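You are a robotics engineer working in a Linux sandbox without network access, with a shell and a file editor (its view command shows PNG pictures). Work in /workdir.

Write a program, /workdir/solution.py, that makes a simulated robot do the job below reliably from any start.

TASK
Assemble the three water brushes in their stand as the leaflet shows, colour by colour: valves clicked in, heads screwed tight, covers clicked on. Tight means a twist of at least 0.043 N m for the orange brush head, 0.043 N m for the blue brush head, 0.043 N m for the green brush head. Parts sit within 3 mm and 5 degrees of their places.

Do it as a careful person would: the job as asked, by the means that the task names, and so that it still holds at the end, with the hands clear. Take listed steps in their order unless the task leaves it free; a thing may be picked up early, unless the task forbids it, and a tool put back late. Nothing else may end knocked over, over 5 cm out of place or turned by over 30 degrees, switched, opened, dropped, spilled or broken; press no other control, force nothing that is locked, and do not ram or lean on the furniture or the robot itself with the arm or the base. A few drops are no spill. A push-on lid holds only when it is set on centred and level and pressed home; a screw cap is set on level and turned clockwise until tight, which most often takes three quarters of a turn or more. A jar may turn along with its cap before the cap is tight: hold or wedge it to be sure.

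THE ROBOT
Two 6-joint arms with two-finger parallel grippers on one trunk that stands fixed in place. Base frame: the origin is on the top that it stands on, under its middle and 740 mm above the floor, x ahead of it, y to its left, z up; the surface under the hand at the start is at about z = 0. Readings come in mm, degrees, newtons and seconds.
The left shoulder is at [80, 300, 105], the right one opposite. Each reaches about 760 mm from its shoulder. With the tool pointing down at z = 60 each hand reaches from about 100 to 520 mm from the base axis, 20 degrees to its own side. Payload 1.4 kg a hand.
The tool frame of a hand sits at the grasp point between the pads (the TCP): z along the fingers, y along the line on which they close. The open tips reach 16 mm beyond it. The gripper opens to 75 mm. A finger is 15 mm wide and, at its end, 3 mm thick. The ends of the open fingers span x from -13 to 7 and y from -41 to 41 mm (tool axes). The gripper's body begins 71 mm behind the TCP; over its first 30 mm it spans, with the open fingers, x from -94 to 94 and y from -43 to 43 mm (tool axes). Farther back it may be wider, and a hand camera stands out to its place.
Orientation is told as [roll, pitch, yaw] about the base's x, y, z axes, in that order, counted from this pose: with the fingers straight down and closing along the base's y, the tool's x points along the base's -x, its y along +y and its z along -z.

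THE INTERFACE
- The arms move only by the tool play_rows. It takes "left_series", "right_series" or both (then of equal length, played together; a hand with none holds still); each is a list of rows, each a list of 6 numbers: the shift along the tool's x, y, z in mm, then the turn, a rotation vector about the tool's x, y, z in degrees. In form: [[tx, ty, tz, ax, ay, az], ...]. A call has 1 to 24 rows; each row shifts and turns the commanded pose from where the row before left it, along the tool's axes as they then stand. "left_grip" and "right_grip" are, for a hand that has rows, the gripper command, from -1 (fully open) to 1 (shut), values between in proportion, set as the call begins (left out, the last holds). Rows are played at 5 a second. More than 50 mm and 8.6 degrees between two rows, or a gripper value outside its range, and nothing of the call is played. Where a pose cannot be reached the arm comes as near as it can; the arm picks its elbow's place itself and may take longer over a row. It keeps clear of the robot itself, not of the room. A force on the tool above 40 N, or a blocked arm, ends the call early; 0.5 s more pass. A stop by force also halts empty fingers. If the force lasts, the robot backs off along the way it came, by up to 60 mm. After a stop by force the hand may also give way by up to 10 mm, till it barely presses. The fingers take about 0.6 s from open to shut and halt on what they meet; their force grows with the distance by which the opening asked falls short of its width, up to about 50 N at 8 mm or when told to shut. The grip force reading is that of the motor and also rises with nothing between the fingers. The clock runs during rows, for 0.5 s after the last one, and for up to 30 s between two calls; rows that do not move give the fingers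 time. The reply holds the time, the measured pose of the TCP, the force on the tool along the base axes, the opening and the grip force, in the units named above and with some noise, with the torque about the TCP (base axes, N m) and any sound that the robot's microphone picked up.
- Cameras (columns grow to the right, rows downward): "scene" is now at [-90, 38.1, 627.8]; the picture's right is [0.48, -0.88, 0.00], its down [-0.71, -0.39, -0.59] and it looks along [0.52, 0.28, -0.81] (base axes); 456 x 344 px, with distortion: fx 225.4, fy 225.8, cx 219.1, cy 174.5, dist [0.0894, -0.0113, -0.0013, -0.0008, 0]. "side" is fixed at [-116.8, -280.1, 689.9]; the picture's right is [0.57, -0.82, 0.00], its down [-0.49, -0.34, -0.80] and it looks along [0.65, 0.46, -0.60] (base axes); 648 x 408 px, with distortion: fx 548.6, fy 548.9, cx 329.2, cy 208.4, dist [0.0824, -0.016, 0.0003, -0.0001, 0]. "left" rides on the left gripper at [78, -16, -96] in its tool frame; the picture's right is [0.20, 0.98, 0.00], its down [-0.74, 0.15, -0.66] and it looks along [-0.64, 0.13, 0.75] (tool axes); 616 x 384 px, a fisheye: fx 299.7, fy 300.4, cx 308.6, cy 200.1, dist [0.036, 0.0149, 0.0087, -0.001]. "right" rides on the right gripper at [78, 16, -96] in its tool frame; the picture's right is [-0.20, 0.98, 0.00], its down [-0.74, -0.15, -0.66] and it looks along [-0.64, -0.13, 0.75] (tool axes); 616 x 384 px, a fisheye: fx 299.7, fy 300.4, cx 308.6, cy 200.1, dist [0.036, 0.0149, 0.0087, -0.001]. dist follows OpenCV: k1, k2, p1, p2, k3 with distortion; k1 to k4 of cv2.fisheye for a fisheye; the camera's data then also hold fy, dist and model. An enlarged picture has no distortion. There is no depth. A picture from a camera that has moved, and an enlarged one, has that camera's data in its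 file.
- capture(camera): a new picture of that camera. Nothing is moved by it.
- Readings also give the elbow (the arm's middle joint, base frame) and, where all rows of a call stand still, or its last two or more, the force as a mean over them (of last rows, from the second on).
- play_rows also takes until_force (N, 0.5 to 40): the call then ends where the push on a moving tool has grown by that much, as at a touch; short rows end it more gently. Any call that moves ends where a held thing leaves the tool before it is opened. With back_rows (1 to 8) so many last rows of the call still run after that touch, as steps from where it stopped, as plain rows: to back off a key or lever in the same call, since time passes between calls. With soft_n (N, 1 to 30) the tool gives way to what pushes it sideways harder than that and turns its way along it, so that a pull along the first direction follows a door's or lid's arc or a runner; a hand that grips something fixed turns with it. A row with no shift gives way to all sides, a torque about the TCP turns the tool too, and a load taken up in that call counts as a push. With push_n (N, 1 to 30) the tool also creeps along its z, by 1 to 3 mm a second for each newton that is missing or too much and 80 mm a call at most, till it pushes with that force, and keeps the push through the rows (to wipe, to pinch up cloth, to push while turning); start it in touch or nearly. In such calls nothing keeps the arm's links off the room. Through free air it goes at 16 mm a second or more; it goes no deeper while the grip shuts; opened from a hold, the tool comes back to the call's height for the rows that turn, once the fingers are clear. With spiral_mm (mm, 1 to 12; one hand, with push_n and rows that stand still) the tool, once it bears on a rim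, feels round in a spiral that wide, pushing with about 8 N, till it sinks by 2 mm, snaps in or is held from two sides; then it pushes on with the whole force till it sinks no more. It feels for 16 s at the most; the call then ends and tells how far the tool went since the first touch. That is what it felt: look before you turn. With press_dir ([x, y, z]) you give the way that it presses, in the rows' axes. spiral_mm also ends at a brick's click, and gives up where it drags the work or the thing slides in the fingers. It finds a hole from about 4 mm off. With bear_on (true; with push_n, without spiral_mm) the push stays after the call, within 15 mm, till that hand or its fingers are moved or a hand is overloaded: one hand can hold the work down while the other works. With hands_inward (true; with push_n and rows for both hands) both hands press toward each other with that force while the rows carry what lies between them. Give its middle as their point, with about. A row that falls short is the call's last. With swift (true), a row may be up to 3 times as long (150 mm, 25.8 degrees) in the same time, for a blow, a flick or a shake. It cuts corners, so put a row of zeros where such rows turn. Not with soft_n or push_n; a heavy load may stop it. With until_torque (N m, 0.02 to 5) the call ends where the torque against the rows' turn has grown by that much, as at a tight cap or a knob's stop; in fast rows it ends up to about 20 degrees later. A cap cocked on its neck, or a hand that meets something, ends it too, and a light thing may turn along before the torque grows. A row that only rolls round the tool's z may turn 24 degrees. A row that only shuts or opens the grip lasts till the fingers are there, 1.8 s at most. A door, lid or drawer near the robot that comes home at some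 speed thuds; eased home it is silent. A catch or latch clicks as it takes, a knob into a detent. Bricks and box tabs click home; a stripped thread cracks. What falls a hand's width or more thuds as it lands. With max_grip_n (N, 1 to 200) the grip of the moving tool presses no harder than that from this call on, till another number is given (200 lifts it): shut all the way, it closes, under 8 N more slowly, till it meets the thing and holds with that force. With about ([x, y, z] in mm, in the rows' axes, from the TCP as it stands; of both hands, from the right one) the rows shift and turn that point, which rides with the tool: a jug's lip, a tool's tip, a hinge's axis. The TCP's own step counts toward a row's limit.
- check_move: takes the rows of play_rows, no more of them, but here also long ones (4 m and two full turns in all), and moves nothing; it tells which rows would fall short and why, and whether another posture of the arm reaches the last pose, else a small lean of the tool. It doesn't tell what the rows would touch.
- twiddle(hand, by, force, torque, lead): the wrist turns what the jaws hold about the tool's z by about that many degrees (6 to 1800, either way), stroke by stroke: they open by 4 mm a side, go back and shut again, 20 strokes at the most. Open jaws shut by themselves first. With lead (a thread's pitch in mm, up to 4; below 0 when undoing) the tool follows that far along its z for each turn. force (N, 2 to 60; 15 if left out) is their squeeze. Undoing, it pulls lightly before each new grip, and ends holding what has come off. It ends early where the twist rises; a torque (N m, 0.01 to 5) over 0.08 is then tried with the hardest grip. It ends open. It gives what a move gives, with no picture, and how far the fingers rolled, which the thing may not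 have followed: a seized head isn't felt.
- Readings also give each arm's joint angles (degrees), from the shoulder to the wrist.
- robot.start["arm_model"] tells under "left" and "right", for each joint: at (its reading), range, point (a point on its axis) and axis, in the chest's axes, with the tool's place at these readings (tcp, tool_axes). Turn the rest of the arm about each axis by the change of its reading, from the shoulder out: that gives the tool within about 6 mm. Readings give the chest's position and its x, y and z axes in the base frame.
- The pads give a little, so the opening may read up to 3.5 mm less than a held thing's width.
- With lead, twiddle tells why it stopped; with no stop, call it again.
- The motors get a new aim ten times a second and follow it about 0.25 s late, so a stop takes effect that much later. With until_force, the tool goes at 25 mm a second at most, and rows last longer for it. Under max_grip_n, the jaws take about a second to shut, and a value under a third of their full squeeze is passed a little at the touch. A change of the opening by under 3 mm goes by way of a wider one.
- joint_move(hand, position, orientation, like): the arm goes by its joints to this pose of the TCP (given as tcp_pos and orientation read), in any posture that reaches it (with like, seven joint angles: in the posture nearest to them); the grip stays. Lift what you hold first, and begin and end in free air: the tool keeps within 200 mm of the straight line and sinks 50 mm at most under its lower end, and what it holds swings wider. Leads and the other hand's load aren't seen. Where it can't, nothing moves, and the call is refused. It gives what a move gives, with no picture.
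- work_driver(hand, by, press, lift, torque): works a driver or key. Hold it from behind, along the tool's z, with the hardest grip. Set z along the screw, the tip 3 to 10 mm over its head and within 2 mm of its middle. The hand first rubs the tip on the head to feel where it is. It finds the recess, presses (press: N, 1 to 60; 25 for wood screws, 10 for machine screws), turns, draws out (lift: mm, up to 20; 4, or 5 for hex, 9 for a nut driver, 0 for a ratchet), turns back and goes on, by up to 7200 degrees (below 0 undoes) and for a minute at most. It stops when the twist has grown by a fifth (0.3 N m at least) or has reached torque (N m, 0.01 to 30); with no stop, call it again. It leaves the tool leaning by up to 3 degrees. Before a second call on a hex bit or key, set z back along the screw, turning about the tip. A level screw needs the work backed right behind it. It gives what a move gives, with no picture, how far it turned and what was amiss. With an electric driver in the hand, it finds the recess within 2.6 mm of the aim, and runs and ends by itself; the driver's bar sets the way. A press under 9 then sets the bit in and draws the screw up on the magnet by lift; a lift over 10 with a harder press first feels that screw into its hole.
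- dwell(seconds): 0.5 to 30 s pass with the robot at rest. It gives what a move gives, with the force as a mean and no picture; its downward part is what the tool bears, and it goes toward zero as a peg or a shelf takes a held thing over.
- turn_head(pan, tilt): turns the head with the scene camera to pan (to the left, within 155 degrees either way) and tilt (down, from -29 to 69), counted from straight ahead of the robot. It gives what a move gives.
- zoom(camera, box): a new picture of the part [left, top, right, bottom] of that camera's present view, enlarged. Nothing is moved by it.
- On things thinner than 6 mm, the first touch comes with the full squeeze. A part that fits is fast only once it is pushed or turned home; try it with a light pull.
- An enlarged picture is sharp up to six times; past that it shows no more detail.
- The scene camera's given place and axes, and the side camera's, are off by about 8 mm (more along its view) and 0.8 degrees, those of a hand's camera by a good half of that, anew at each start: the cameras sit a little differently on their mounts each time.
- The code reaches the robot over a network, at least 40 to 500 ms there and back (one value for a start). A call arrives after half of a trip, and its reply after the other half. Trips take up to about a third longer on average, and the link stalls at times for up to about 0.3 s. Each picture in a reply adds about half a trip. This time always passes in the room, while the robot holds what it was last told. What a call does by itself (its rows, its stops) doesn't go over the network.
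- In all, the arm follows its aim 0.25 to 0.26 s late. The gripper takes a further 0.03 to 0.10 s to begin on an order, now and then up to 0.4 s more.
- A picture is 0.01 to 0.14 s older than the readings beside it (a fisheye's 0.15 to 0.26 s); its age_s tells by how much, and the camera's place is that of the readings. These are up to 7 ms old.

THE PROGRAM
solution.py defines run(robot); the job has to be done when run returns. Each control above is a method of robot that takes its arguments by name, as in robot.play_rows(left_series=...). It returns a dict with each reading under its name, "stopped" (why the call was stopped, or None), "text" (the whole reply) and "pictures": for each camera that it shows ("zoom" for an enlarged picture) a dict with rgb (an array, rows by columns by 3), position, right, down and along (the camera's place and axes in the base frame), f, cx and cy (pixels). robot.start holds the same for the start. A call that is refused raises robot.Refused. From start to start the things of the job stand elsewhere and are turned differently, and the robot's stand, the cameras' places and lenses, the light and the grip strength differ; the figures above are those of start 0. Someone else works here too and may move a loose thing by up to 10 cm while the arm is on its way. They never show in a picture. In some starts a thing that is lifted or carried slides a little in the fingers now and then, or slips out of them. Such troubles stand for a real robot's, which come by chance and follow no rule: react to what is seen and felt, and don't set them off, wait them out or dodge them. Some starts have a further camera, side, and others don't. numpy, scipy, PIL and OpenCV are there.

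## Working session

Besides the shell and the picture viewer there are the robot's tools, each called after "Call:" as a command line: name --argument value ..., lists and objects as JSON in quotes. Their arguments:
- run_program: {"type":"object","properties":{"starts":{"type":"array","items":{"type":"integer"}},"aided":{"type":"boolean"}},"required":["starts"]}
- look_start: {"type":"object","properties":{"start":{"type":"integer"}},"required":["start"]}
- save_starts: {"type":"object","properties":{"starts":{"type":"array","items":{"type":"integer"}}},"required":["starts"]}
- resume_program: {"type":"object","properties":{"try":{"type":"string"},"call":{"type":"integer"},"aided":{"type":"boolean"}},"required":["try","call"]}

Start 0 reads:
time_s: 0.0
left_tcp_pos: [397.9, 296.1, 112.4]
left_orientation: [-0.3, 0.9, 0.0]
left_contact_force: [-0.4, 0.1, 0.7]
left_wrist_torque: [0.0, 0.02, -0.03]
left_opening: 74.9
left_gripper_force: 0.0
left_joint angles: [0.4, 25.5, 0.0, 76.2, 79.2, 89.6, 0.4]
left_elbow: [193.9, 298.9, 343.0]
right_tcp_pos: [398.9, -296.8, 118.7]
right_orientation: [0.4, 1.5, 0.8]
right_contact_force: [0.5, 0.0, 0.3]
right_wrist_torque: [0.0, 0.0, 0.02]
right_opening: 74.9
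right_gripper_force: 0.1
right_joint angles: [0.4, 26.5, 0.0, 73.6, 81.5, 89.6, -0.3]
right_elbow: [198.1, -298.8, 341.0]
chest position: [-0.0, 0.1, 105.1]
chest axes: [[1.0, 0.0, 0.0], [0.0, 1.0, 0.0], [0.0, 0.0, 1.0]]
head pan, tilt: [28.6, 53.7]
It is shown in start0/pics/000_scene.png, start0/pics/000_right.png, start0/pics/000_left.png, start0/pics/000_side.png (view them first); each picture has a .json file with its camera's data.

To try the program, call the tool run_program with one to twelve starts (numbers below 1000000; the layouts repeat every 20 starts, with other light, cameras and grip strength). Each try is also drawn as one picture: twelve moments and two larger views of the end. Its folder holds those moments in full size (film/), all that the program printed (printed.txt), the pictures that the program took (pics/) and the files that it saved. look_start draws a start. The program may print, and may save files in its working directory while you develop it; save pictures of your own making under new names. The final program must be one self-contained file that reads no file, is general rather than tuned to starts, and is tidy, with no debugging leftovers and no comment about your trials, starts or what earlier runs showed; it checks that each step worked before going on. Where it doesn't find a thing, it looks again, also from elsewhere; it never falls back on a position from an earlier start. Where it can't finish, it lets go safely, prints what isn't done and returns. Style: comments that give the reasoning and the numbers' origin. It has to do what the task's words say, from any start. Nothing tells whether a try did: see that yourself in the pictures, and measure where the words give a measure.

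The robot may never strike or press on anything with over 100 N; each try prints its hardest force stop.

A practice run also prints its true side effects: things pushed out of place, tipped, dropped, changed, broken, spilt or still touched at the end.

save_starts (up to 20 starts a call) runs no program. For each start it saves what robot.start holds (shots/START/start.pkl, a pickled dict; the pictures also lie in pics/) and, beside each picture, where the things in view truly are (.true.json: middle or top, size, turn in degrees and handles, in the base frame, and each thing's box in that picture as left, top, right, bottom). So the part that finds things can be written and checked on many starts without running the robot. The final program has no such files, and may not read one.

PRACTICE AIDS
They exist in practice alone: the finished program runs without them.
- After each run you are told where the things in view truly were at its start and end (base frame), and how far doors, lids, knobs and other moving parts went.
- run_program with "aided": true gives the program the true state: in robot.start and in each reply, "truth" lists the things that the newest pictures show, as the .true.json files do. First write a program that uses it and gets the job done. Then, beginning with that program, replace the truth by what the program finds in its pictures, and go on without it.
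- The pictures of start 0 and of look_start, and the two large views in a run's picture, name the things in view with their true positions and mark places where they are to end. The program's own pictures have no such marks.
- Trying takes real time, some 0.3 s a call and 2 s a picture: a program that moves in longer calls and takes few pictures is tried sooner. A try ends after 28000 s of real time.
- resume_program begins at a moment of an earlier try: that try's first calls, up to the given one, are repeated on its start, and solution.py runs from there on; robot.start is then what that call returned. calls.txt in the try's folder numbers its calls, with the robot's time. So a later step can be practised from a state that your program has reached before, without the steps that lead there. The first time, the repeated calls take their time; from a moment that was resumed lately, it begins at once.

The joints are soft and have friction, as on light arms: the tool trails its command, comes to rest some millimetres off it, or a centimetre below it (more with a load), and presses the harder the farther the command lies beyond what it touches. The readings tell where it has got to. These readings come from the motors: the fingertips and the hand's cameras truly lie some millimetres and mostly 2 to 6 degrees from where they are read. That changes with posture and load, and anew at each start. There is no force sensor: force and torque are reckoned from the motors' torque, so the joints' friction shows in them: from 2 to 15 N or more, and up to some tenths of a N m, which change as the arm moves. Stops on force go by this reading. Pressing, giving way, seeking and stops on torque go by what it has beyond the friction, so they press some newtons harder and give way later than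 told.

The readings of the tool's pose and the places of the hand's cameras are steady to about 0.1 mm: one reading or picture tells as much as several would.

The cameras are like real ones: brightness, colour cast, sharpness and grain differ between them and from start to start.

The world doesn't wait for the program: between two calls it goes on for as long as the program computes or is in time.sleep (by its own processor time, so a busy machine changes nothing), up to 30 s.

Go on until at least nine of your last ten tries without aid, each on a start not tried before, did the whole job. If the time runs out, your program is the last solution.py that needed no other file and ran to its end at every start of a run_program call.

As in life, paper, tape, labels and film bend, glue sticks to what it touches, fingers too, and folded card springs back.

```bash
cd /workdir; ls -laR . | head -50; for f in start0/pics/*.json; do echo $f; cat $f; echo; done; nproc; free -g; python3 -c "import cv2, numpy, scipy; print(cv2.__version__, numpy.__version__, scipy.__version__)"
```

```text
.:
total 16
drwxr-xr-x  4 agent agent 4096 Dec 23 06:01 .
drwxr-xr-x 22 root  root  4096 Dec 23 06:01 ..
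drwxr-xr-x  2 agent agent 4096 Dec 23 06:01 pics
drwxr-xr-x  3 agent agent 4096 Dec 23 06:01 start0

./pics:
total 8
drwxr-xr-x 2 agent agent 4096 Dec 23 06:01 .
drwxr-xr-x 4 agent agent 4096 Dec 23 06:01 ..

./start0:
total 12
drwxr-xr-x 3 agent agent 4096 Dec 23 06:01 .
drwxr-xr-x 4 agent agent 4096 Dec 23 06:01 ..
drwxr-xr-x 2 agent agent 4096 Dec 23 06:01 pics

./start0/pics:
total 1124
drwxr-xr-x 2 agent agent   4096 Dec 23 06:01 .
drwxr-xr-x 3 agent agent   4096 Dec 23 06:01 ..
-rw-r--r-- 1 agent agent    266 Jan  1  1970 000_left.json
-rw-r--r-- 1 agent agent 303578 Jan  1  1970 000_left.png
-rw-r--r-- 1 agent agent    271 Jan  1  1970 000_right.json
-rw-r--r-- 1 agent agent 230597 Jan  1  1970 000_right.png
-rw-r--r-- 1 agent agent    272 Jan  1  1970 000_scene.json
-rw-r--r-- 1 agent agent 230449 Jan  1  1970 000_scene.png
-rw-r--r-- 1 agent agent    274 Jan  1  1970 000_side.json
-rw-r--r-- 1 agent agent 349571 Jan  1  1970 000_side.png
start0/pics/000_left.json
{"position": [321.7, 280.4, 209.9], "right": [-0.2042, 0.9789, -0.0026], "down": [0.7472, 0.1576, 0.6456], "along": [0.6324, 0.13, -0.7637], "f": 299.7, "cx": 308.6, "cy": 200.1, "fy": 300.4, "dist": [0.036, 0.0149, 0.0087, -0.001], "model": "fisheye", "age_s": 0.2}
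start0/pics/000_right.json
{"position": [323.0, -281.3, 217.3], "right": [0.1892, 0.9819, 0.0028], "down": [0.7569, -0.1477, 0.6366], "along": [0.6255, -0.1183, -0.7711], "f": 299.7, "cx": 308.6, "cy": 200.1, "fy": 300.4, "dist": [0.036, 0.0149, 0.0087, -0.001], "model": "fisheye", "age_s": 0.236}
start0/pics/000_scene.json
{"position": [-90.0, 38.1, 627.8], "right": [0.4782, -0.8783, 0.0], "down": [-0.7078, -0.3854, -0.5921], "along": [0.52, 0.2831, -0.8059], "f": 225.4, "cx": 219.1, "cy": 174.5, "fy": 225.8, "dist": [0.0894, -0.0113, -0.0013, -0.0008, 0], "model": "radial", "age_s": 0.101}
start0/pics/000_side.json
{"position": [-116.8, -280.1, 689.9], "right": [0.5744, -0.8186, 0.0], "down": [-0.4917, -0.345, -0.7995], "along": [0.6545, 0.4592, -0.6007], "f": 548.6, "cx": 329.2, "cy": 208.4, "fy": 548.9, "dist": [0.0824, -0.016, 0.0003, -0.0001, 0], "model": "radial", "age_s": 0.117}
2
               total        used        free      shared  buff/cache   available
Mem:               3           0           3           0           0           3
Swap:              0           0           0
4.12.0 2.3.5 1.16.1
```

View /workdir/start0/pics/000_scene.png

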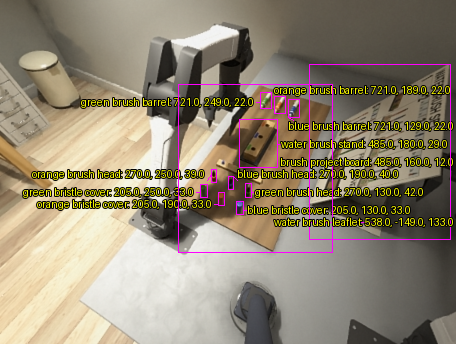

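View /workdir/start0/pics/000_side.png

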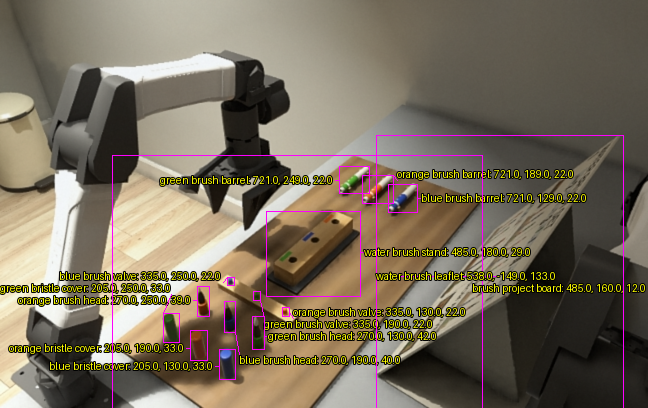

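View /workdir/start0/pics/000_left.png

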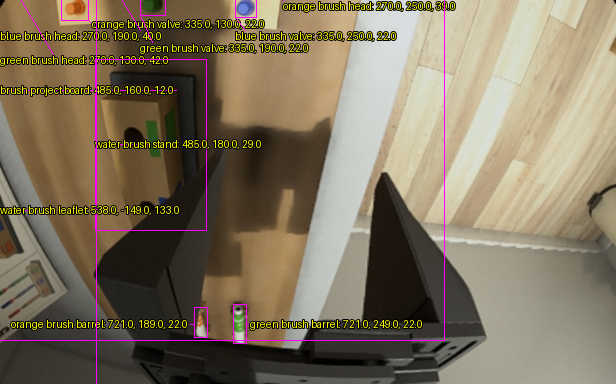

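View /workdir/start0/pics/000_right.png

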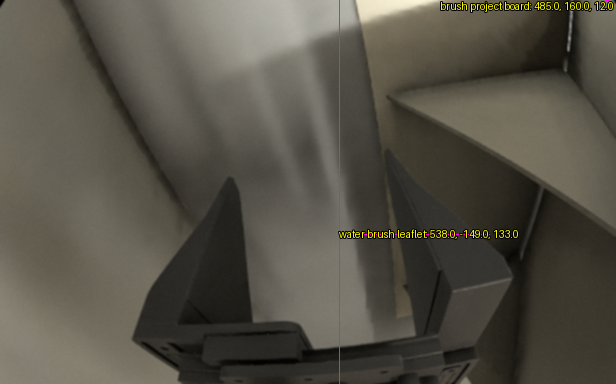

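Call:
save_starts --starts '[0,1,2,3,4,5,6,7,8,9,10,11,12,13,14,15,16,17,18,19]'

```text
shots/0: start.pkl, pics/000_scene.true.json, pics/000_right.true.json, pics/000_left.true.json, pics/000_side.true.json
shots/1: start.pkl, pics/000_scene.true.json, pics/000_right.true.json, pics/000_left.true.json, pics/000_side.true.json
shots/2: start.pkl, pics/000_scene.true.json, pics/000_right.true.json, pics/000_left.true.json, pics/000_side.true.json
shots/3: start.pkl, pics/000_scene.true.json, pics/000_right.true.json, pics/000_left.true.json, pics/000_side.true.json
shots/4: start.pkl, pics/000_scene.true.json, pics/000_right.true.json, pics/000_left.true.json, pics/000_side.true.json
shots/5: start.pkl, pics/000_scene.true.json, pics/000_right.true.json, pics/000_left.true.json, pics/000_side.true.json
shots/6: start.pkl, pics/000_scene.true.json, pics/000_right.true.json, pics/000_left.true.json, pics/000_side.true.json
shots/7: start.pkl, pics/000_scene.true.json, pics/000_right.true.json, pics/000_left.true.json, pics/000_side.true.json
shots/8: start.pkl, pics/000_scene.true.json, pics/000_right.true.json, pics/000_left.true.json, pics/000_side.true.json
shots/9: start.pkl, pics/000_scene.true.json, pics/000_right.true.json, pics/000_left.true.json, pics/000_side.true.json
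shots/10: start.pkl, pics/000_scene.true.json, pics/000_right.true.json, pics/000_left.true.json, pics/000_side.true.json
shots/11: start.pkl, pics/000_scene.true.json, pics/000_right.true.json, pics/000_left.true.json, pics/000_side.true.json
shots/12: start.pkl, pics/000_scene.true.json, pics/000_right.true.json, pics/000_left.true.json, pics/000_side.true.json
shots/13: start.pkl, pics/000_scene.true.json, pics/000_right.true.json, pics/000_left.true.json, pics/000_side.true.json
shots/14: start.pkl, pics/000_scene.true.json, pics/000_right.true.json, pics/000_left.true.json, pics/000_side.true.json
shots/15: start.pkl, pics/000_scene.true.json, pics/000_right.true.json, pics/000_left.true.json, pics/000_side.true.json
shots/16: start.pkl, pics/000_scene.true.json, pics/000_right.true.json, pics/000_left.true.json, pics/000_side.true.json
shots/17: start.pkl, pics/000_scene.true.json, pics/000_right.true.json, pics/000_left.true.json, pics/000_side.true.json
shots/18: start.pkl, pics/000_scene.true.json, pics/000_right.true.json, pics/000_left.true.json, pics/000_side.true.json
shots/19: start.pkl, pics/000_scene.true.json, pics/000_right.true.json, pics/000_left.true.json, pics/000_side.true.json
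```

Call:
look_start --start 1

```text
time_s: 0.0
left_tcp_pos: [399.1, 296.1, 108.7]
left_orientation: [-0.4, 0.7, 0.0]
left_contact_force: [0.1, 0.1, 0.4]
left_wrist_torque: [0.01, 0.0, -0.04]
left_opening: 75.1
left_gripper_force: 0.0
left_joint angles: [0.4, 25.6, 0.0, 77.0, 78.1, 89.6, 0.4]
left_elbow: [194.0, 298.9, 342.9]
right_tcp_pos: [398.1, -296.8, 126.8]
right_orientation: [0.3, 1.6, -0.1]
right_contact_force: [0.6, 0.7, 0.2]
right_wrist_torque: [0.03, 0.02, 0.01]
right_opening: 75.1
right_gripper_force: 0.0
right_joint angles: [0.3, 26.5, 0.0, 71.7, 83.4, 89.7, 0.4]
right_elbow: [197.9, -299.1, 341.2]
chest position: [-0.0, -0.1, 104.9]
chest axes: [[1.0, 0.0, 0.0], [0.0, 1.0, 0.0], [0.0, 0.0, 1.0]]
head pan, tilt: [21.3, 45.6]
pictures: runs/002_start1/pics/000_scene.png, runs/002_start1/pics/000_right.png, runs/002_start1/pics/000_left.png, runs/002_start1/pics/000_side.png
```

```bash
cd /workdir; ls shots/0 shots/0/pics; cat shots/0/pics/000_side.true.json; echo; python3 -c "
import pickle
d=pickle.load(open('shots/0/start.pkl','rb'))
for k,v in d.items():
    if k=='pictures':
        for c,p in v.items(): print(c,{a:(b if a!='rgb' else b.shape) for a,b in p.items()})
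    else: print(k,v)
"
```

```text
shots/0:
pics
start.pkl

shots/0/pics:
000_left.json
000_left.png
000_left.true.json
000_right.json
000_right.png
000_right.true.json
000_scene.json
000_scene.png
000_scene.true.json
000_side.json
000_side.png
000_side.true.json
{"time_s": 0.0, "things": [{"name": "orange brush barrel", "centre": [721.0, 189.0, 22.0], "size": [15.0, 15.0, 104.0], "yaw": 90.0, "tilt": 90, "foot_top_z": [14.0, 31.0], "box": [362, 175, 393, 203]}, {"name": "blue brush barrel", "centre": [721.0, 129.0, 22.0], "size": [15.0, 15.0, 104.0], "yaw": 90.0, "tilt": 90, "foot_top_z": [14.0, 31.0], "box": [388, 184, 417, 212]}, {"name": "green brush barrel", "centre": [721.0, 249.0, 22.0], "size": [15.0, 15.0, 104.0], "yaw": 90.0, "tilt": 90, "foot_top_z": [14.0, 31.0], "box": [339, 166, 369, 193]}, {"name": "orange brush valve", "centre": [335.0, 130.0, 22.0], "size": [11.0, 11.0, 24.0], "yaw": 180.0, "tilt": 0, "foot_top_z": [10.0, 34.0], "box": [282, 307, 289, 316]}, {"name": "orange brush head", "centre": [270.0, 250.0, 39.0], "size": [16.0, 16.0, 59.0], "yaw": 180.0, "tilt": 0, "foot_top_z": [9.0, 68.0], "box": [197, 286, 209, 316]}, {"name": "orange bristle cover", "centre": [205.0, 190.0, 33.0], "size": [17.0, 17.0, 48.0], "yaw": 180.0, "tilt": 0, "foot_top_z": [9.0, 57.0], "box": [190, 330, 207, 360]}, {"name": "blue brush valve", "centre": [335.0, 250.0, 22.0], "size": [11.0, 11.0, 24.0], "yaw": 180.0, "tilt": 0, "foot_top_z": [10.0, 34.0], "box": [227, 277, 234, 285]}, {"name": "blue brush head", "centre": [270.0, 190.0, 40.0], "size": [16.0, 16.0, 62.0], "yaw": 180.0, "tilt": 0, "foot_top_z": [9.0, 71.0], "box": [224, 301, 235, 332]}, {"name": "blue bristle cover", "centre": [205.0, 130.0, 33.0], "size": [17.0, 17.0, 48.0], "yaw": 180.0, "tilt": 0, "foot_top_z":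 [9.0, 57.0], "box": [219, 349, 235, 379]}, {"name": "green brush valve", "centre": [335.0, 190.0, 22.0], "size": [11.0, 11.0, 24.0], "yaw": 180.0, "tilt": 0, "foot_top_z": [10.0, 34.0], "box": [253, 291, 260, 300]}, {"name": "green brush head", "centre": [270.0, 130.0, 42.0], "size": [16.0, 16.0, 65.0], "yaw": 180.0, "tilt": 0, "foot_top_z": [9.0, 74.0], "box": [252, 316, 264, 349]}, {"name": "green bristle cover", "centre": [205.0, 250.0, 33.0], "size": [17.0, 17.0, 48.0], "yaw": 180.0, "tilt": 0, "foot_top_z": [9.0, 57.0], "box": [163, 313, 179, 342]}, {"name": "water brush stand", "centre": [485.0, 180.0, 29.0], "size": [200.0, 70.0, 40.0], "yaw": 180.0, "tilt": 0, "foot_top_z": [9.0, 49.0], "box": [266, 211, 360, 296]}, {"name": "brush project board", "centre": [485.0, 160.0, 12.0], "size": [680.0, 320.0, 23.0], "yaw": 180.0, "tilt": 0, "foot_top_z": [0.0, 23.0], "box": [112, 155, 482, 421]}, {"name": "water brush leaflet", "centre": [538.0, -149.0, 133.0], "size": [420.0, 193.0, 265.0], "yaw": 178.0, "tilt": 0, "foot_top_z": [0.0, 265.0], "box": [376, 135, 623, 423]}]}
stopped None
text time_s: 0.0
left_tcp_pos: [397.9, 296.1, 112.4]
left_orientation: [-0.3, 0.9, 0.0]
left_contact_force: [-0.4, 0.1, 0.7]
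left_wrist_torque: [0.0, 0.02, -0.03]
left_opening: 74.9
left_gripper_force: 0.0
left_joint angles: [0.4, 25.5, 0.0, 76.2, 79.2, 89.6, 0.4]
left_elbow: [193.9, 298.9, 343.0]
right_tcp_pos: [398.9, -296.8, 118.7]
right_orientation: [0.4, 1.5, 0.8]
right_contact_force: [0.5, 0.0, 0.3]
right_wrist_torque: [0.0, 0.0, 0.02]
right_opening: 74.9
right_gripper_force: 0.1
right_joint angles: [0.4, 26.5, 0.0, 73.6, 81.5, 89.6, -0.3]
right_elbow: [198.1, -298.8, 341.0]
chest position: [-0.0, 0.1, 105.1]
chest axes: [[1.0, 0.0, 0.0], [0.0, 1.0, 0.0], [0.0, 0.0, 1.0]]
head pan, tilt: [28.6, 53.7]
time_s 0.0
left_tcp_pos [397.9, 296.1, 112.4]
left_orientation [-0.3, 0.9, 0.0]
left_contact_force [-0.4, 0.1, 0.7]
left_wrist_torque [0.0, 0.02, -0.03]
left_opening 74.9
left_gripper_force 0.0
left_joint angles [0.4, 25.5, 0.0, 76.2, 79.2, 89.6, 0.4]
left_elbow [193.9, 298.9, 343.0]
right_tcp_pos [398.9, -296.8, 118.7]
right_orientation [0.4, 1.5, 0.8]
right_contact_force [0.5, 0.0, 0.3]
right_wrist_torque [0.0, 0.0, 0.02]
right_opening 74.9
right_gripper_force 0.1
right_joint angles [0.4, 26.5, 0.0, 73.6, 81.5, 89.6, -0.3]
right_elbow [198.1, -298.8, 341.0]
chest position [-0.0, 0.1, 105.1]
chest axes [[1.0, 0.0, 0.0], [0.0, 1.0, 0.0], [0.0, 0.0, 1.0]]
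head pan, tilt [28.6, 53.7]
scene {'position': array([-90. ,  38.1, 627.8]), 'right': array([ 0.4782, -0.8783,  0.    ]), 'down': array([-0.7078, -0.3854, -0.5921]), 'along': array([ 0.52  ,  0.2831, -0.8059]), 'f': 225.4, 'cx': 219.1, 'cy': 174.5, 'fy': 225.8, 'dist': array([ 0.0894, -0.0113, -0.0013, -0.0008,  0.    ]), 'model': 'radial', 'age_s': 0.101, 'rgb': (344, 456, 3)}
right {'position': array([ 323. , -281.3,  217.3]), 'right': array([0.1892, 0.9819, 0.0028]), 'down': array([ 0.7569, -0.1477,  0.6366]), 'along': array([ 0.6255, -0.1183, -0.7711]), 'f': 299.7, 'cx': 308.6, 'cy': 200.1, 'fy': 300.4, 'dist': array([ 0.036 ,  0.0149,  0.0087, -0.001 ]), 'model': 'fisheye', 'age_s': 0.236, 'rgb': (384, 616, 3)}
left {'position': array([321.7, 280.4, 209.9]), 'right': array([-0.2042,  0.9789, -0.0026]), 'down': array([0.7472, 0.1576, 0.6456]), 'along': array([ 0.6324,  0.13  , -0.7637]), 'f': 299.7, 'cx': 308.6, 'cy': 200.1, 'fy': 300.4, 'dist': array([ 0.036 ,  0.0149,  0.0087, -0.001 ]), 'model': 'fisheye', 'age_s': 0.2, 'rgb': (384, 616, 3)}
side {'position': array([-116.8, -280.1,  689.9]), 'right': array([ 0.5744, -0.8186,  0.    ]), 'down': array([-0.4917, -0.345 , -0.7995]), 'along': array([ 0.6545,  0.4592, -0.6007]), 'f': 548.6, 'cx': 329.2, 'cy': 208.4, 'fy': 548.9, 'dist': array([ 0.0824, -0.016 ,  0.0003, -0.0001,  0.    ]), 'model': 'radial', 'age_s': 0.117, 'rgb': (408, 648, 3)}
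arm_model {'left': {'at': [0.41, 25.52, 0.0, 76.22, 79.18, 89.65, 0.45], 'range': [[-148.0, 173.0], [-88.0, 118.0], [0.0, 0.0], [2.0, 175.0], [-88.0, 88.0], [2.0, 178.0], [-118.0, 118.0]], 'point': [[60.0, 300.0, -40.9], [80.0, 299.8, 0.0], [80.0, 299.8, 0.0], [193.8, 299.0, 238.3], [445.8, 297.2, 247.2], [484.1, 297.0, 172.5], [444.1, 297.0, 137.9]], 'axis': [[0.0, 0.0, -1.0], [0.0071, 1.0, 0.0], [0.0, 0.0, 0.0], [0.0071, 1.0, 0.0], [0.0071, 1.0, 0.0], [0.9998, -0.0071, -0.0161], [0.0161, 0.0061, 0.9999]], 'slides': [False, False, False, False, False, False, False], 'tcp': [398.0, 296.2, 7.6], 'tool_axes': [[-0.9999, -0.0007, 0.0161], [-0.0008, 1.0, -0.0061], [-0.0161, -0.0061, -0.9999]]}, 'right': {'at': [0.42, 26.47, 0.0, 73.55, 81.52, 89.57, -0.33], 'range': [[-148.0, 173.0], [-88.0, 118.0], [0.0, 0.0], [2.0, 175.0], [-88.0, 88.0], [2.0, 178.0], [-118.0, 118.0]], 'point': [[60.0, -300.0, -40.9], [80.0, -299.8, 0.0], [80.0, -299.8, 0.0], [197.6, -299.0, 236.4], [449.3, -297.1, 252.8], [486.8, -296.8, 177.8], [446.4, -296.9, 143.6]], 'axis': [[0.0, 0.0, 1.0], [-0.0074, 1.0, 0.0], [0.0, 0.0, 0.0], [-0.0074, 1.0, 0.0], [-0.0074, 1.0, 0.0], [-0.9996, -0.0074, 0.0269], [-0.027, 0.0073, -0.9996]], 'slides': [False, False, False, False, False, False, False], 'tcp': [398.9, -296.5, 13.8], 'tool_axes': [[-0.9996, -0.0131, 0.0269], [-0.0129, 0.9999, 0.0076], [-0.027, 0.0073, -0.9996]]}}
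```

View /workdir/runs/002_start1/pics/000_side.png

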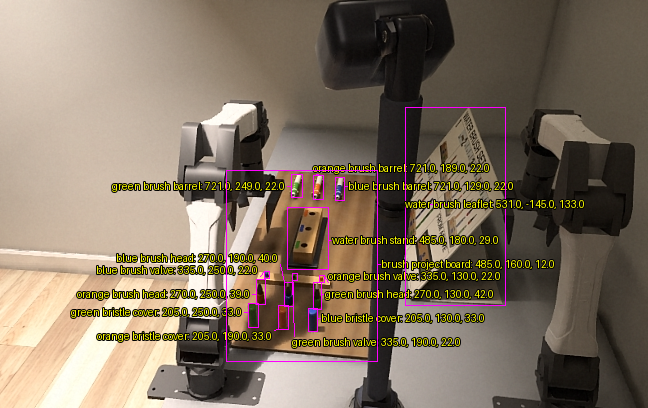

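```bash
cd /workdir; python3 -c "
import json,glob,pickle
for s in range(20):
    T={}
    for f in glob.glob(f'shots/{s}/pics/*.true.json'):
        for t in json.load(open(f))['things']: T[t['name']]=t
    d=pickle.load(open(f'shots/{s}/start.pkl','rb'))
    print('---',s,list(d['pictures'].keys()),d['head pan, tilt'],d['left_tcp_pos'],d['right_tcp_pos'], d['chest position'], d['pictures']['scene']['position'],d['pictures']['scene']['rgb'].shape, d['pictures']['left']['rgb'].shape)
    for n in sorted(T, key=lambda n:(n.split()[-1],n)):
        t=T[n]; print('   ',n,t['centre'],t['size'],t['yaw'],t['tilt'], {k:v for k,v in t.items() if k not in ('name','centre','size','yaw','tilt','box','foot_top_z')} or '')
" > layouts.txt; head -120 layouts.txt; grep -e '---' layouts.txt; grep -E 'stand|board|leaflet' layouts.txt
```

```text
--- 0 ['scene', 'right', 'left', 'side'] [28.6, 53.7] [397.9, 296.1, 112.4] [398.9, -296.8, 118.7] [-0.0, 0.1, 105.1] [-90.   38.1 627.8] (344, 456, 3) (384, 616, 3)
    blue brush barrel [721.0, 129.0, 22.0] [15.0, 15.0, 104.0] 90.0 90 
    green brush barrel [721.0, 249.0, 22.0] [15.0, 15.0, 104.0] 90.0 90 
    orange brush barrel [721.0, 189.0, 22.0] [15.0, 15.0, 104.0] 90.0 90 
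    brush project board [485.0, 160.0, 12.0] [680.0, 320.0, 23.0] 180.0 0 
    blue bristle cover [205.0, 130.0, 33.0] [17.0, 17.0, 48.0] 180.0 0 
    green bristle cover [205.0, 250.0, 33.0] [17.0, 17.0, 48.0] 180.0 0 
    orange bristle cover [205.0, 190.0, 33.0] [17.0, 17.0, 48.0] 180.0 0 
    blue brush head [270.0, 190.0, 40.0] [16.0, 16.0, 62.0] 180.0 0 
    green brush head [270.0, 130.0, 42.0] [16.0, 16.0, 65.0] 180.0 0 
    orange brush head [270.0, 250.0, 39.0] [16.0, 16.0, 59.0] 180.0 0 
    water brush leaflet [538.0, -149.0, 133.0] [420.0, 193.0, 265.0] 178.0 0 
    water brush stand [485.0, 180.0, 29.0] [200.0, 70.0, 40.0] 180.0 0 
    blue brush valve [335.0, 250.0, 22.0] [11.0, 11.0, 24.0] 180.0 0 
    green brush valve [335.0, 190.0, 22.0] [11.0, 11.0, 24.0] 180.0 0 
    orange brush valve [335.0, 130.0, 22.0] [11.0, 11.0, 24.0] 180.0 0 
--- 1 ['scene', 'right', 'left', 'side'] [21.3, 45.6] [399.1, 296.1, 108.7] [398.1, -296.8, 126.8] [-0.0, -0.1, 104.9] [-77.9  32.  639.6] (344, 456, 3) (384, 616, 3)
    blue brush barrel [721.0, 129.0, 22.0] [15.0, 15.0, 104.0] 90.0 90 
    green brush barrel [721.0, 249.0, 22.0] [15.0, 15.0, 104.0] 90.0 90 
    orange brush barrel [721.0, 189.0, 22.0] [15.0, 15.0, 104.0] 90.0 90 
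    brush project board [485.0, 160.0, 12.0] [680.0, 320.0, 23.0] 180.0 0 
    blue bristle cover [205.0, 130.0, 33.0] [17.0, 17.0, 48.0] 180.0 0 
    green bristle cover [205.0, 250.0, 33.0] [17.0, 17.0, 48.0] 180.0 0 
    orange bristle cover [205.0, 190.0, 33.0] [17.0, 17.0, 48.0] 180.0 0 
    blue brush head [270.0, 190.0, 40.0] [16.0, 16.0, 62.0] 180.0 0 
    green brush head [270.0, 130.0, 42.0] [16.0, 16.0, 65.0] 180.0 0 
    orange brush head [270.0, 250.0, 39.0] [16.0, 16.0, 59.0] 180.0 0 
    water brush leaflet [531.0, -145.0, 133.0] [420.0, 193.0, 265.0] -177.0 0 
    water brush stand [485.0, 180.0, 29.0] [200.0, 70.0, 40.0] 180.0 0 
    blue brush valve [335.0, 250.0, 22.0] [11.0, 11.0, 24.0] 180.0 0 
    green brush valve [335.0, 190.0, 22.0] [11.0, 11.0, 24.0] 180.0 0 
    orange brush valve [335.0, 130.0, 22.0] [11.0, 11.0, 24.0] 180.0 0 
--- 2 ['scene', 'right', 'left', 'side'] [33.3, 45.2] [398.1, 296.0, 112.1] [399.4, -295.8, 118.6] [0.0, 0.0, 105.1] [-86.   48.7 640.4] (344, 456, 3) (384, 616, 3)
    blue brush barrel [721.0, 129.0, 22.0] [15.0, 15.0, 104.0] 90.0 90 
    green brush barrel [721.0, 249.0, 22.0] [15.0, 15.0, 104.0] 90.0 90 
    orange brush barrel [721.0, 189.0, 22.0] [15.0, 15.0, 104.0] 90.0 90 
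    brush project board [485.0, 160.0, 12.0] [680.0, 320.0, 23.0] 180.0 0 
    blue bristle cover [205.0, 130.0, 33.0] [17.0, 17.0, 48.0] 180.0 0 
    green bristle cover [205.0, 250.0, 33.0] [17.0, 17.0, 48.0] 180.0 0 
    orange bristle cover [205.0, 190.0, 33.0] [17.0, 17.0, 48.0] 180.0 0 
    blue brush head [270.0, 190.0, 40.0] [16.0, 16.0, 62.0] 180.0 0 
    green brush head [270.0, 130.0, 42.0] [16.0, 16.0, 65.0] 180.0 0 
    orange brush head [270.0, 250.0, 39.0] [16.0, 16.0, 59.0] 180.0 0 
    water brush leaflet [465.0, -142.0, 133.0] [420.0, 193.0, 265.0] -177.0 0 
    water brush stand [485.0, 180.0, 29.0] [200.0, 70.0, 40.0] 180.0 0 
    blue brush valve [335.0, 250.0, 22.0] [11.0, 11.0, 24.0] 180.0 0 
    green brush valve [335.0, 190.0, 22.0] [11.0, 11.0, 24.0] 180.0 0 
    orange brush valve [335.0, 130.0, 22.0] [11.0, 11.0, 24.0] 180.0 0 
--- 0 ['scene', 'right', 'left', 'side'] [28.6, 53.7] [397.9, 296.1, 112.4] [398.9, -296.8, 118.7] [-0.0, 0.1, 105.1] [-90.   38.1 627.8] (344, 456, 3) (384, 616, 3)
--- 1 ['scene', 'right', 'left', 'side'] [21.3, 45.6] [399.1, 296.1, 108.7] [398.1, -296.8, 126.8] [-0.0, -0.1, 104.9] [-77.9  32.  639.6] (344, 456, 3) (384, 616, 3)
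--- 2 ['scene', 'right', 'left', 'side'] [33.3, 45.2] [398.1, 296.0, 112.1] [399.4, -295.8, 118.6] [0.0, 0.0, 105.1] [-86.   48.7 640.4] (344, 456, 3) (384, 616, 3)
    brush project board [485.0, 160.0, 12.0] [680.0, 320.0, 23.0] 180.0 0 
    water brush leaflet [538.0, -149.0, 133.0] [420.0, 193.0, 265.0] 178.0 0 
    water brush stand [485.0, 180.0, 29.0] [200.0, 70.0, 40.0] 180.0 0 
    brush project board [485.0, 160.0, 12.0] [680.0, 320.0, 23.0] 180.0 0 
    water brush leaflet [531.0, -145.0, 133.0] [420.0, 193.0, 265.0] -177.0 0 
    water brush stand [485.0, 180.0, 29.0] [200.0, 70.0, 40.0] 180.0 0 
    brush project board [485.0, 160.0, 12.0] [680.0, 320.0, 23.0] 180.0 0 
    water brush leaflet [465.0, -142.0, 133.0] [420.0, 193.0, 265.0] -177.0 0 
    water brush stand [485.0, 180.0, 29.0] [200.0, 70.0, 40.0] 180.0 0 Traceback (most recent call last):
  File "<string>", line 8, in <module>
    print('---',s,list(d['pictures'].keys()),d['head pan, tilt'],d['left_tcp_pos'],d['right_tcp_pos'], d['chest position'], d['pictures']['scene']['position'],d['pictures']['scene']['rgb'].shape, d['pictures']['left']['rgb'].shape)
                                             ~^^^^^^^^^^^^^^^^^^
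KeyError: 'head pan, tilt'
```

```bash
cd /workdir; python3 -c "
import json,glob,pickle
for s in range(20):
    T={}
    for f in glob.glob(f'shots/{s}/pics/*.true.json'):
        for t in json.load(open(f))['things']: T[t['name']]=t
    d=pickle.load(open(f'shots/{s}/start.pkl','rb'))
    print('---',s,list(d['pictures'].keys()),d.get('head pan, tilt'),d['left_tcp_pos'],d['right_tcp_pos'], d.get('chest position'), d['pictures']['scene']['position'],d['pictures']['scene']['rgb'].shape, d['pictures']['left']['rgb'].shape)
    for n in sorted(T, key=lambda n:(n.split()[-1],n)):
        t=T[n]; print('   ',n,t['centre'],t['size'],t['yaw'],t['tilt'], {k:v for k,v in t.items() if k not in ('name','centre','size','yaw','tilt','box','foot_top_z')} or '')
" > layouts.txt;  grep -e '---' layouts.txt; grep -E 'stand|board|leaflet' layouts.txt; sed -n 49,130p layouts.txt
```

```text
--- 0 ['scene', 'right', 'left', 'side'] [28.6, 53.7] [397.9, 296.1, 112.4] [398.9, -296.8, 118.7] [-0.0, 0.1, 105.1] [-90.   38.1 627.8] (344, 456, 3) (384, 616, 3)
--- 1 ['scene', 'right', 'left', 'side'] [21.3, 45.6] [399.1, 296.1, 108.7] [398.1, -296.8, 126.8] [-0.0, -0.1, 104.9] [-77.9  32.  639.6] (344, 456, 3) (384, 616, 3)
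--- 2 ['scene', 'right', 'left', 'side'] [33.3, 45.2] [398.1, 296.0, 112.1] [399.4, -295.8, 118.6] [0.0, 0.0, 105.1] [-86.   48.7 640.4] (344, 456, 3) (384, 616, 3)
--- 3 ['scene', 'right', 'left', 'side'] None [398.2, 296.3, 106.2] [400.4, -296.0, 115.9] [-0.1, 0.1, 105.0] [-368.9   10.3  368.4] (344, 456, 3) (384, 616, 3)
--- 4 ['scene', 'right', 'left', 'side'] [7.2, 55.1] [397.2, 296.6, 112.5] [398.9, -296.7, 118.7] [-0.2, 0.1, 105.0] [-82.7   9.7 625.9] (344, 456, 3) (384, 616, 3)
--- 5 ['scene', 'right', 'left', 'side'] [27.0, 47.1] [397.8, 296.3, 111.9] [399.0, -297.0, 119.1] [0.0, -0.1, 104.8] [-82.7  39.4 637.4] (344, 456, 3) (384, 616, 3)
--- 6 ['scene', 'right', 'left', 'side'] [9.8, 49.1] [398.5, 296.4, 112.3] [398.9, -296.4, 118.8] [0.1, -0.0, 105.2] [-76.6  14.4 634.4] (344, 456, 3) (384, 616, 3)
--- 7 ['scene', 'right', 'left', 'side'] [11.0, 55.1] [398.4, 296.0, 102.7] [399.6, -296.5, 116.6] [0.0, -0.0, 105.0] [-83.3  14.9 626. ] (344, 456, 3) (384, 616, 3)
--- 8 ['scene', 'right', 'left', 'side'] [14.8, 45.6] [397.0, 297.0, 111.9] [398.5, -296.5, 119.0] [-0.1, -0.0, 104.9] [-74.8  22.5 639.7] (344, 456, 3) (384, 616, 3)
--- 9 ['scene', 'right', 'left', 'side'] [9.5, 57.1] [396.7, 296.3, 128.6] [397.5, -299.4, 129.4] [0.0, -0.0, 105.0] [-85.5  12.5 623.2] (344, 456, 3) (384, 616, 3)
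--- 10 ['scene', 'right', 'left', 'side'] [9.1, 46.4] [395.0, 296.3, 112.3] [398.5, -296.4, 118.9] [-0.0, -0.0, 105.0] [-73.7  13.9 638.5] (344, 456, 3) (384, 616, 3)
--- 11 ['scene', 'right', 'left', 'side'] [25.6, 54.9] [397.7, 295.8, 128.5] [397.5, -296.8, 125.9] [-0.2, -0.2, 105.1] [-89.4  33.9 626.2] (344, 456, 3) (384, 616, 3)
--- 12 ['scene', 'right', 'left', 'side'] None [398.5, 297.5, 103.0] [398.9, -296.1, 119.0] [0.0, 0.2, 105.0] [-672.5  222.4  565.8] (344, 456, 3) (384, 616, 3)
--- 13 ['scene', 'right', 'left', 'side'] [8.6, 52.0] [398.0, 296.7, 109.9] [400.3, -297.0, 117.3] [-0.1, -0.1, 105.0] [-79.3  12.3 630.3] (344, 456, 3) (384, 616, 3)
--- 14 ['scene', 'right', 'left', 'side'] [26.8, 47.8] [398.0, 296.2, 111.9] [398.7, -296.6, 118.9] [-0.3, -0.1, 104.9] [-83.2  38.8 636.3] (344, 456, 3) (384, 616, 3)
--- 15 ['scene', 'right', 'left', 'side'] [9.1, 51.4] [398.0, 296.7, 112.2] [399.0, -296.4, 119.1] [0.1, 0.2, 105.0] [-78.8  13.1 631.1] (344, 456, 3) (384, 616, 3)
--- 16 ['scene', 'right', 'left', 'side'] [5.3, 53.1] [397.9, 296.3, 110.8] [398.9, -296.6, 117.0] [-0.2, 0.0, 105.0] [-80.    7.5 628.7] (344, 456, 3) (384, 616, 3)
--- 17 ['scene', 'right', 'left', 'side'] None [398.6, 296.2, 123.1] [395.3, -296.4, 125.3] [-0.1, 0.1, 104.9] [-327.7  158.7  502.7] (344, 456, 3) (384, 616, 3)
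--- 18 ['scene', 'right', 'left', 'side'] None [398.1, 296.8, 111.8] [398.4, -296.4, 118.3] [0.2, 0.0, 105.1] [-320.9   96.2  522.8] (344, 456, 3) (384, 616, 3)
--- 19 ['scene', 'right', 'left', 'side'] [29.7, 46.8] [399.0, 296.4, 111.5] [398.8, -296.2, 118.9] [-0.2, -0.0, 105.0] [-84.4  43.  637.9] (344, 456, 3) (384, 616, 3)
    brush project board [485.0, 160.0, 12.0] [680.0, 320.0, 23.0] 180.0 0 
    water brush leaflet [538.0, -149.0, 133.0] [420.0, 193.0, 265.0] 178.0 0 
    water brush stand [485.0, 180.0, 29.0] [200.0, 70.0, 40.0] 180.0 0 
    brush project board [485.0, 160.0, 12.0] [680.0, 320.0, 23.0] 180.0 0 
    water brush leaflet [531.0, -145.0, 133.0] [420.0, 193.0, 265.0] -177.0 0 
    water brush stand [485.0, 180.0, 29.0] [200.0, 70.0, 40.0] 180.0 0 
    brush project board [485.0, 160.0, 12.0] [680.0, 320.0, 23.0] 180.0 0 
    water brush leaflet [465.0, -142.0, 133.0] [420.0, 193.0, 265.0] -177.0 0 
    water brush stand [485.0, 180.0, 29.0] [200.0, 70.0, 40.0] 180.0 0 
    brush project board [485.0, 160.0, 12.0] [680.0, 320.0, 23.0] 180.0 0 
    water brush leaflet [380.0, -130.0, 133.0] [420.0, 193.0, 265.0] -175.0 0 
    water brush stand [485.0, 180.0, 29.0] [200.0, 70.0, 40.0] 180.0 0 
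    brush project board [485.0, 160.0, 12.0] [680.0, 320.0, 23.0] 180.0 0 
    water brush leaflet [390.0, -130.0, 133.0] [420.0, 193.0, 265.0] 178.0 0 
    water brush stand [485.0, 180.0, 29.0] [200.0, 70.0, 40.0] 180.0 0 
    brush project board [485.0, 160.0, 12.0] [680.0, 320.0, 23.0] 180.0 0 
    water brush leaflet [540.0, -156.0, 133.0] [420.0, 193.0, 265.0] 169.0 0 
    water brush stand [485.0, 180.0, 29.0] [200.0, 70.0, 40.0] 180.0 0 
    brush project board [485.0, 160.0, 12.0] [680.0, 320.0, 23.0] 180.0 0 
    water brush leaflet [575.0, -146.0, 133.0] [420.0, 193.0, 265.0] 178.0 0 
    water brush stand [485.0, 180.0, 29.0] [200.0, 70.0, 40.0] 180.0 0 
    brush project board [485.0, 160.0, 12.0] [680.0, 320.0, 23.0] 180.0 0 
    water brush leaflet [417.0, -135.0, 133.0] [420.0, 193.0, 265.0] -178.0 0 
    water brush stand [485.0, 180.0, 29.0] [200.0, 70.0, 40.0] 180.0 0 
    brush project board [485.0, 160.0, 12.0] [680.0, 320.0, 23.0] 180.0 0 
    water brush leaflet [492.0, -156.0, 133.0] [420.0, 193.0, 265.0] 177.0 0 
    water brush stand [485.0, 180.0, 29.0] [200.0, 70.0, 40.0] 180.0 0 
    brush project board [485.0, 160.0, 12.0] [680.0, 320.0, 23.0] 180.0 0 
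    water brush leaflet [520.0, -157.0, 133.0] [420.0, 193.0, 265.0] -176.0 0 
    water brush stand [485.0, 180.0, 29.0] [200.0, 70.0, 40.0] 180.0 0 
    brush project board [485.0, 160.0, 12.0] [680.0, 320.0, 23.0] 180.0 0 
    water brush leaflet [434.0, -121.0, 133.0] [420.0, 193.0, 265.0] 178.0 0 
    water brush stand [485.0, 180.0, 29.0] [200.0, 70.0, 40.0] 180.0 0 
    brush project board [485.0, 160.0, 12.0] [680.0, 320.0, 23.0] 180.0 0 
    water brush leaflet [468.0, -137.0, 133.0] [420.0, 193.0, 265.0] 176.0 0 
    water brush stand [485.0, 180.0, 29.0] [200.0, 70.0, 40.0] 180.0 0 
    brush project board [485.0, 160.0, 12.0] [680.0, 320.0, 23.0] 180.0 0 
    water brush leaflet [536.0, -128.0, 133.0] [420.0, 193.0, 265.0] -179.0 0 
    water brush stand [485.0, 180.0, 29.0] [200.0, 70.0, 40.0] 180.0 0 
    brush project board [485.0, 160.0, 12.0] [680.0, 320.0, 23.0] 180.0 0 
    water brush leaflet [447.0, -142.0, 133.0] [420.0, 193.0, 265.0] -180.0 0 
    water brush stand [485.0, 180.0, 29.0] [200.0, 70.0, 40.0] 180.0 0 
    brush project board [485.0, 160.0, 12.0] [680.0, 320.0, 23.0] 180.0 0 
    water brush leaflet [408.0, -147.0, 133.0] [420.0, 193.0, 265.0] 174.0 0 
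    water brush stand [485.0, 180.0, 29.0] [200.0, 70.0, 40.0] 180.0 0 
    brush project board [485.0, 160.0, 12.0] [680.0, 320.0, 23.0] 180.0 0 
    water brush leaflet [560.0, -143.0, 133.0] [420.0, 193.0, 265.0] 179.0 0 
    water brush stand [485.0, 180.0, 29.0] [200.0, 70.0, 40.0] 180.0 0 
    brush project board [485.0, 160.0, 12.0] [680.0, 320.0, 23.0] 180.0 0 
    water brush leaflet [561.0, -148.0, 133.0] [420.0, 193.0, 265.0] -175.0 0 
    water brush stand [485.0, 180.0, 29.0] [200.0, 70.0, 40.0] 180.0 0 
    brush project board [485.0, 160.0, 12.0] [680.0, 320.0, 23.0] 180.0 0 
    water brush leaflet [530.0, -150.0, 133.0] [420.0, 193.0, 265.0] 175.0 0 
    water brush stand [485.0, 180.0, 29.0] [200.0, 70.0, 40.0] 180.0 0 
    brush project board [485.0, 160.0, 12.0] [680.0, 320.0, 23.0] 180.0 0 
    water brush leaflet [408.0, -138.0, 133.0] [420.0, 193.0, 265.0] 176.0 0 
    water brush stand [485.0, 180.0, 29.0] [200.0, 70.0, 40.0] 180.0 0 
    brush project board [485.0, 160.0, 12.0] [680.0, 320.0, 23.0] 180.0 0 
    water brush leaflet [495.0, -136.0, 133.0] [420.0, 193.0, 265.0] -178.0 0 
    water brush stand [485.0, 180.0, 29.0] [200.0, 70.0, 40.0] 180.0 0 
--- 3 ['scene', 'right', 'left', 'side'] None [398.2, 296.3, 106.2] [400.4, -296.0, 115.9] [-0.1, 0.1, 105.0] [-368.9   10.3  368.4] (344, 456, 3) (384, 616, 3)
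    blue brush barrel [721.0, 129.0, 22.0] [15.0, 15.0, 104.0] 90.0 90 
    green brush barrel [721.0, 249.0, 22.0] [15.0, 15.0, 104.0] 90.0 90 
    orange brush barrel [721.0, 189.0, 22.0] [15.0, 15.0, 104.0] 90.0 90 
    brush project board [485.0, 160.0, 12.0] [680.0, 320.0, 23.0] 180.0 0 
    blue bristle cover [205.0, 130.0, 33.0] [17.0, 17.0, 48.0] 180.0 0 
    green bristle cover [205.0, 250.0, 33.0] [17.0, 17.0, 48.0] 180.0 0 
    orange bristle cover [205.0, 190.0, 33.0] [17.0, 17.0, 48.0] 180.0 0 
    blue brush head [270.0, 190.0, 40.0] [16.0, 16.0, 62.0] 180.0 0 
    green brush head [270.0, 130.0, 42.0] [16.0, 16.0, 65.0] 180.0 0 
    orange brush head [270.0, 250.0, 39.0] [16.0, 16.0, 59.0] 180.0 0 
    water brush leaflet [380.0, -130.0, 133.0] [420.0, 193.0, 265.0] -175.0 0 
    water brush stand [485.0, 180.0, 29.0] [200.0, 70.0, 40.0] 180.0 0 
    blue brush valve [335.0, 250.0, 22.0] [11.0, 11.0, 24.0] 180.0 0 
    green brush valve [335.0, 190.0, 22.0] [11.0, 11.0, 24.0] 180.0 0 
    orange brush valve [335.0, 130.0, 22.0] [11.0, 11.0, 24.0] 180.0 0 
--- 4 ['scene', 'right', 'left', 'side'] [7.2, 55.1] [397.2, 296.6, 112.5] [398.9, -296.7, 118.7] [-0.2, 0.1, 105.0] [-82.7   9.7 625.9] (344, 456, 3) (384, 616, 3)
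    blue brush barrel [721.0, 129.0, 22.0] [15.0, 15.0, 104.0] 90.0 90 
    green brush barrel [721.0, 249.0, 22.0] [15.0, 15.0, 104.0] 90.0 90 
    orange brush barrel [721.0, 189.0, 22.0] [15.0, 15.0, 104.0] 90.0 90 
    brush project board [485.0, 160.0, 12.0] [680.0, 320.0, 23.0] 180.0 0 
    blue bristle cover [205.0, 130.0, 33.0] [17.0, 17.0, 48.0] 180.0 0 
    green bristle cover [205.0, 250.0, 33.0] [17.0, 17.0, 48.0] 180.0 0 
    orange bristle cover [205.0, 190.0, 33.0] [17.0, 17.0, 48.0] 180.0 0 
    blue brush head [270.0, 190.0, 40.0] [16.0, 16.0, 62.0] 180.0 0 
    green brush head [270.0, 130.0, 42.0] [16.0, 16.0, 65.0] 180.0 0 
    orange brush head [270.0, 250.0, 39.0] [16.0, 16.0, 59.0] 180.0 0 
    water brush leaflet [390.0, -130.0, 133.0] [420.0, 193.0, 265.0] 178.0 0 
    water brush stand [485.0, 180.0, 29.0] [200.0, 70.0, 40.0] 180.0 0 
    blue brush valve [335.0, 250.0, 22.0] [11.0, 11.0, 24.0] 180.0 0 
    green brush valve [335.0, 190.0, 22.0] [11.0, 11.0, 24.0] 180.0 0 
    orange brush valve [335.0, 130.0, 22.0] [11.0, 11.0, 24.0] 180.0 0 
--- 5 ['scene', 'right', 'left', 'side'] [27.0, 47.1] [397.8, 296.3, 111.9] [399.0, -297.0, 119.1] [0.0, -0.1, 104.8] [-82.7  39.4 637.4] (344, 456, 3) (384, 616, 3)
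    blue brush barrel [721.0, 129.0, 22.0] [15.0, 15.0, 104.0] 90.0 90 
    green brush barrel [721.0, 249.0, 22.0] [15.0, 15.0, 104.0] 90.0 90 
    orange brush barrel [721.0, 189.0, 22.0] [15.0, 15.0, 104.0] 90.0 90 
    brush project board [485.0, 160.0, 12.0] [680.0, 320.0, 23.0] 180.0 0 
    blue bristle cover [205.0, 130.0, 33.0] [17.0, 17.0, 48.0] 180.0 0 
    green bristle cover [205.0, 250.0, 33.0] [17.0, 17.0, 48.0] 180.0 0 
    orange bristle cover [205.0, 190.0, 33.0] [17.0, 17.0, 48.0] 180.0 0 
    blue brush head [270.0, 190.0, 40.0] [16.0, 16.0, 62.0] 180.0 0 
    green brush head [270.0, 130.0, 42.0] [16.0, 16.0, 65.0] 180.0 0 
    orange brush head [270.0, 250.0, 39.0] [16.0, 16.0, 59.0] 180.0 0 
    water brush leaflet [540.0, -156.0, 133.0] [420.0, 193.0, 265.0] 169.0 0 
    water brush stand [485.0, 180.0, 29.0] [200.0, 70.0, 40.0] 180.0 0 
    blue brush valve [335.0, 250.0, 22.0] [11.0, 11.0, 24.0] 180.0 0 
    green brush valve [335.0, 190.0, 22.0] [11.0, 11.0, 24.0] 180.0 0 
    orange brush valve [335.0, 130.0, 22.0] [11.0, 11.0, 24.0] 180.0 0 
--- 6 ['scene', 'right', 'left', 'side'] [9.8, 49.1] [398.5, 296.4, 112.3] [398.9, -296.4, 118.8] [0.1, -0.0, 105.2] [-76.6  14.4 634.4] (344, 456, 3) (384, 616, 3)
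    blue brush barrel [721.0, 129.0, 22.0] [15.0, 15.0, 104.0] 90.0 90 
    green brush barrel [721.0, 249.0, 22.0] [15.0, 15.0, 104.0] 90.0 90 
    orange brush barrel [721.0, 189.0, 22.0] [15.0, 15.0, 104.0] 90.0 90 
    brush project board [485.0, 160.0, 12.0] [680.0, 320.0, 23.0] 180.0 0 
    blue bristle cover [205.0, 130.0, 33.0] [17.0, 17.0, 48.0] 180.0 0 
    green bristle cover [205.0, 250.0, 33.0] [17.0, 17.0, 48.0] 180.0 0 
    orange bristle cover [205.0, 190.0, 33.0] [17.0, 17.0, 48.0] 180.0 0 
    blue brush head [270.0, 190.0, 40.0] [16.0, 16.0, 62.0] 180.0 0 
    green brush head [270.0, 130.0, 42.0] [16.0, 16.0, 65.0] 180.0 0 
    orange brush head [270.0, 250.0, 39.0] [16.0, 16.0, 59.0] 180.0 0 
    water brush leaflet [575.0, -146.0, 133.0] [420.0, 193.0, 265.0] 178.0 0 
    water brush stand [485.0, 180.0, 29.0] [200.0, 70.0, 40.0] 180.0 0 
    blue brush valve [335.0, 250.0, 22.0] [11.0, 11.0, 24.0] 180.0 0 
    green brush valve [335.0, 190.0, 22.0] [11.0, 11.0, 24.0] 180.0 0 
    orange brush valve [335.0, 130.0, 22.0] [11.0, 11.0, 24.0] 180.0 0 
--- 7 ['scene', 'right', 'left', 'side'] [11.0, 55.1] [398.4, 296.0, 102.7] [399.6, -296.5, 116.6] [0.0, -0.0, 105.0] [-83.3  14.9 626. ] (344, 456, 3) (384, 616, 3)
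    blue brush barrel [721.0, 129.0, 22.0] [15.0, 15.0, 104.0] 90.0 90 
    green brush barrel [721.0, 249.0, 22.0] [15.0, 15.0, 104.0] 90.0 90 
    orange brush barrel [721.0, 189.0, 22.0] [15.0, 15.0, 104.0] 90.0 90 
    brush project board [485.0, 160.0, 12.0] [680.0, 320.0, 23.0] 180.0 0 
    blue bristle cover [205.0, 130.0, 33.0] [17.0, 17.0, 48.0] 180.0 0 
    green bristle cover [205.0, 250.0, 33.0] [17.0, 17.0, 48.0] 180.0 0 
    orange bristle cover [205.0, 190.0, 33.0] [17.0, 17.0, 48.0] 180.0 0 
    blue brush head [270.0, 190.0, 40.0] [16.0, 16.0, 62.0] 180.0 0 
    green brush head [270.0, 130.0, 42.0] [16.0, 16.0, 65.0] 180.0 0 
    orange brush head [270.0, 250.0, 39.0] [16.0, 16.0, 59.0] 180.0 0 
    water brush leaflet [417.0, -135.0, 133.0] [420.0, 193.0, 265.0] -178.0 0 
    water brush stand [485.0, 180.0, 29.0] [200.0, 70.0, 40.0] 180.0 0 
    blue brush valve [335.0, 250.0, 22.0] [11.0, 11.0, 24.0] 180.0 0 
    green brush valve [335.0, 190.0, 22.0] [11.0, 11.0, 24.0] 180.0 0 
    orange brush valve [335.0, 130.0, 22.0] [11.0, 11.0, 24.0] 180.0 0 
--- 8 ['scene', 'right', 'left', 'side'] [14.8, 45.6] [397.0, 297.0, 111.9] [398.5, -296.5, 119.0] [-0.1, -0.0, 104.9] [-74.8  22.5 639.7] (344, 456, 3) (384, 616, 3)
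    blue brush barrel [721.0, 129.0, 22.0] [15.0, 15.0, 104.0] 90.0 90 
```

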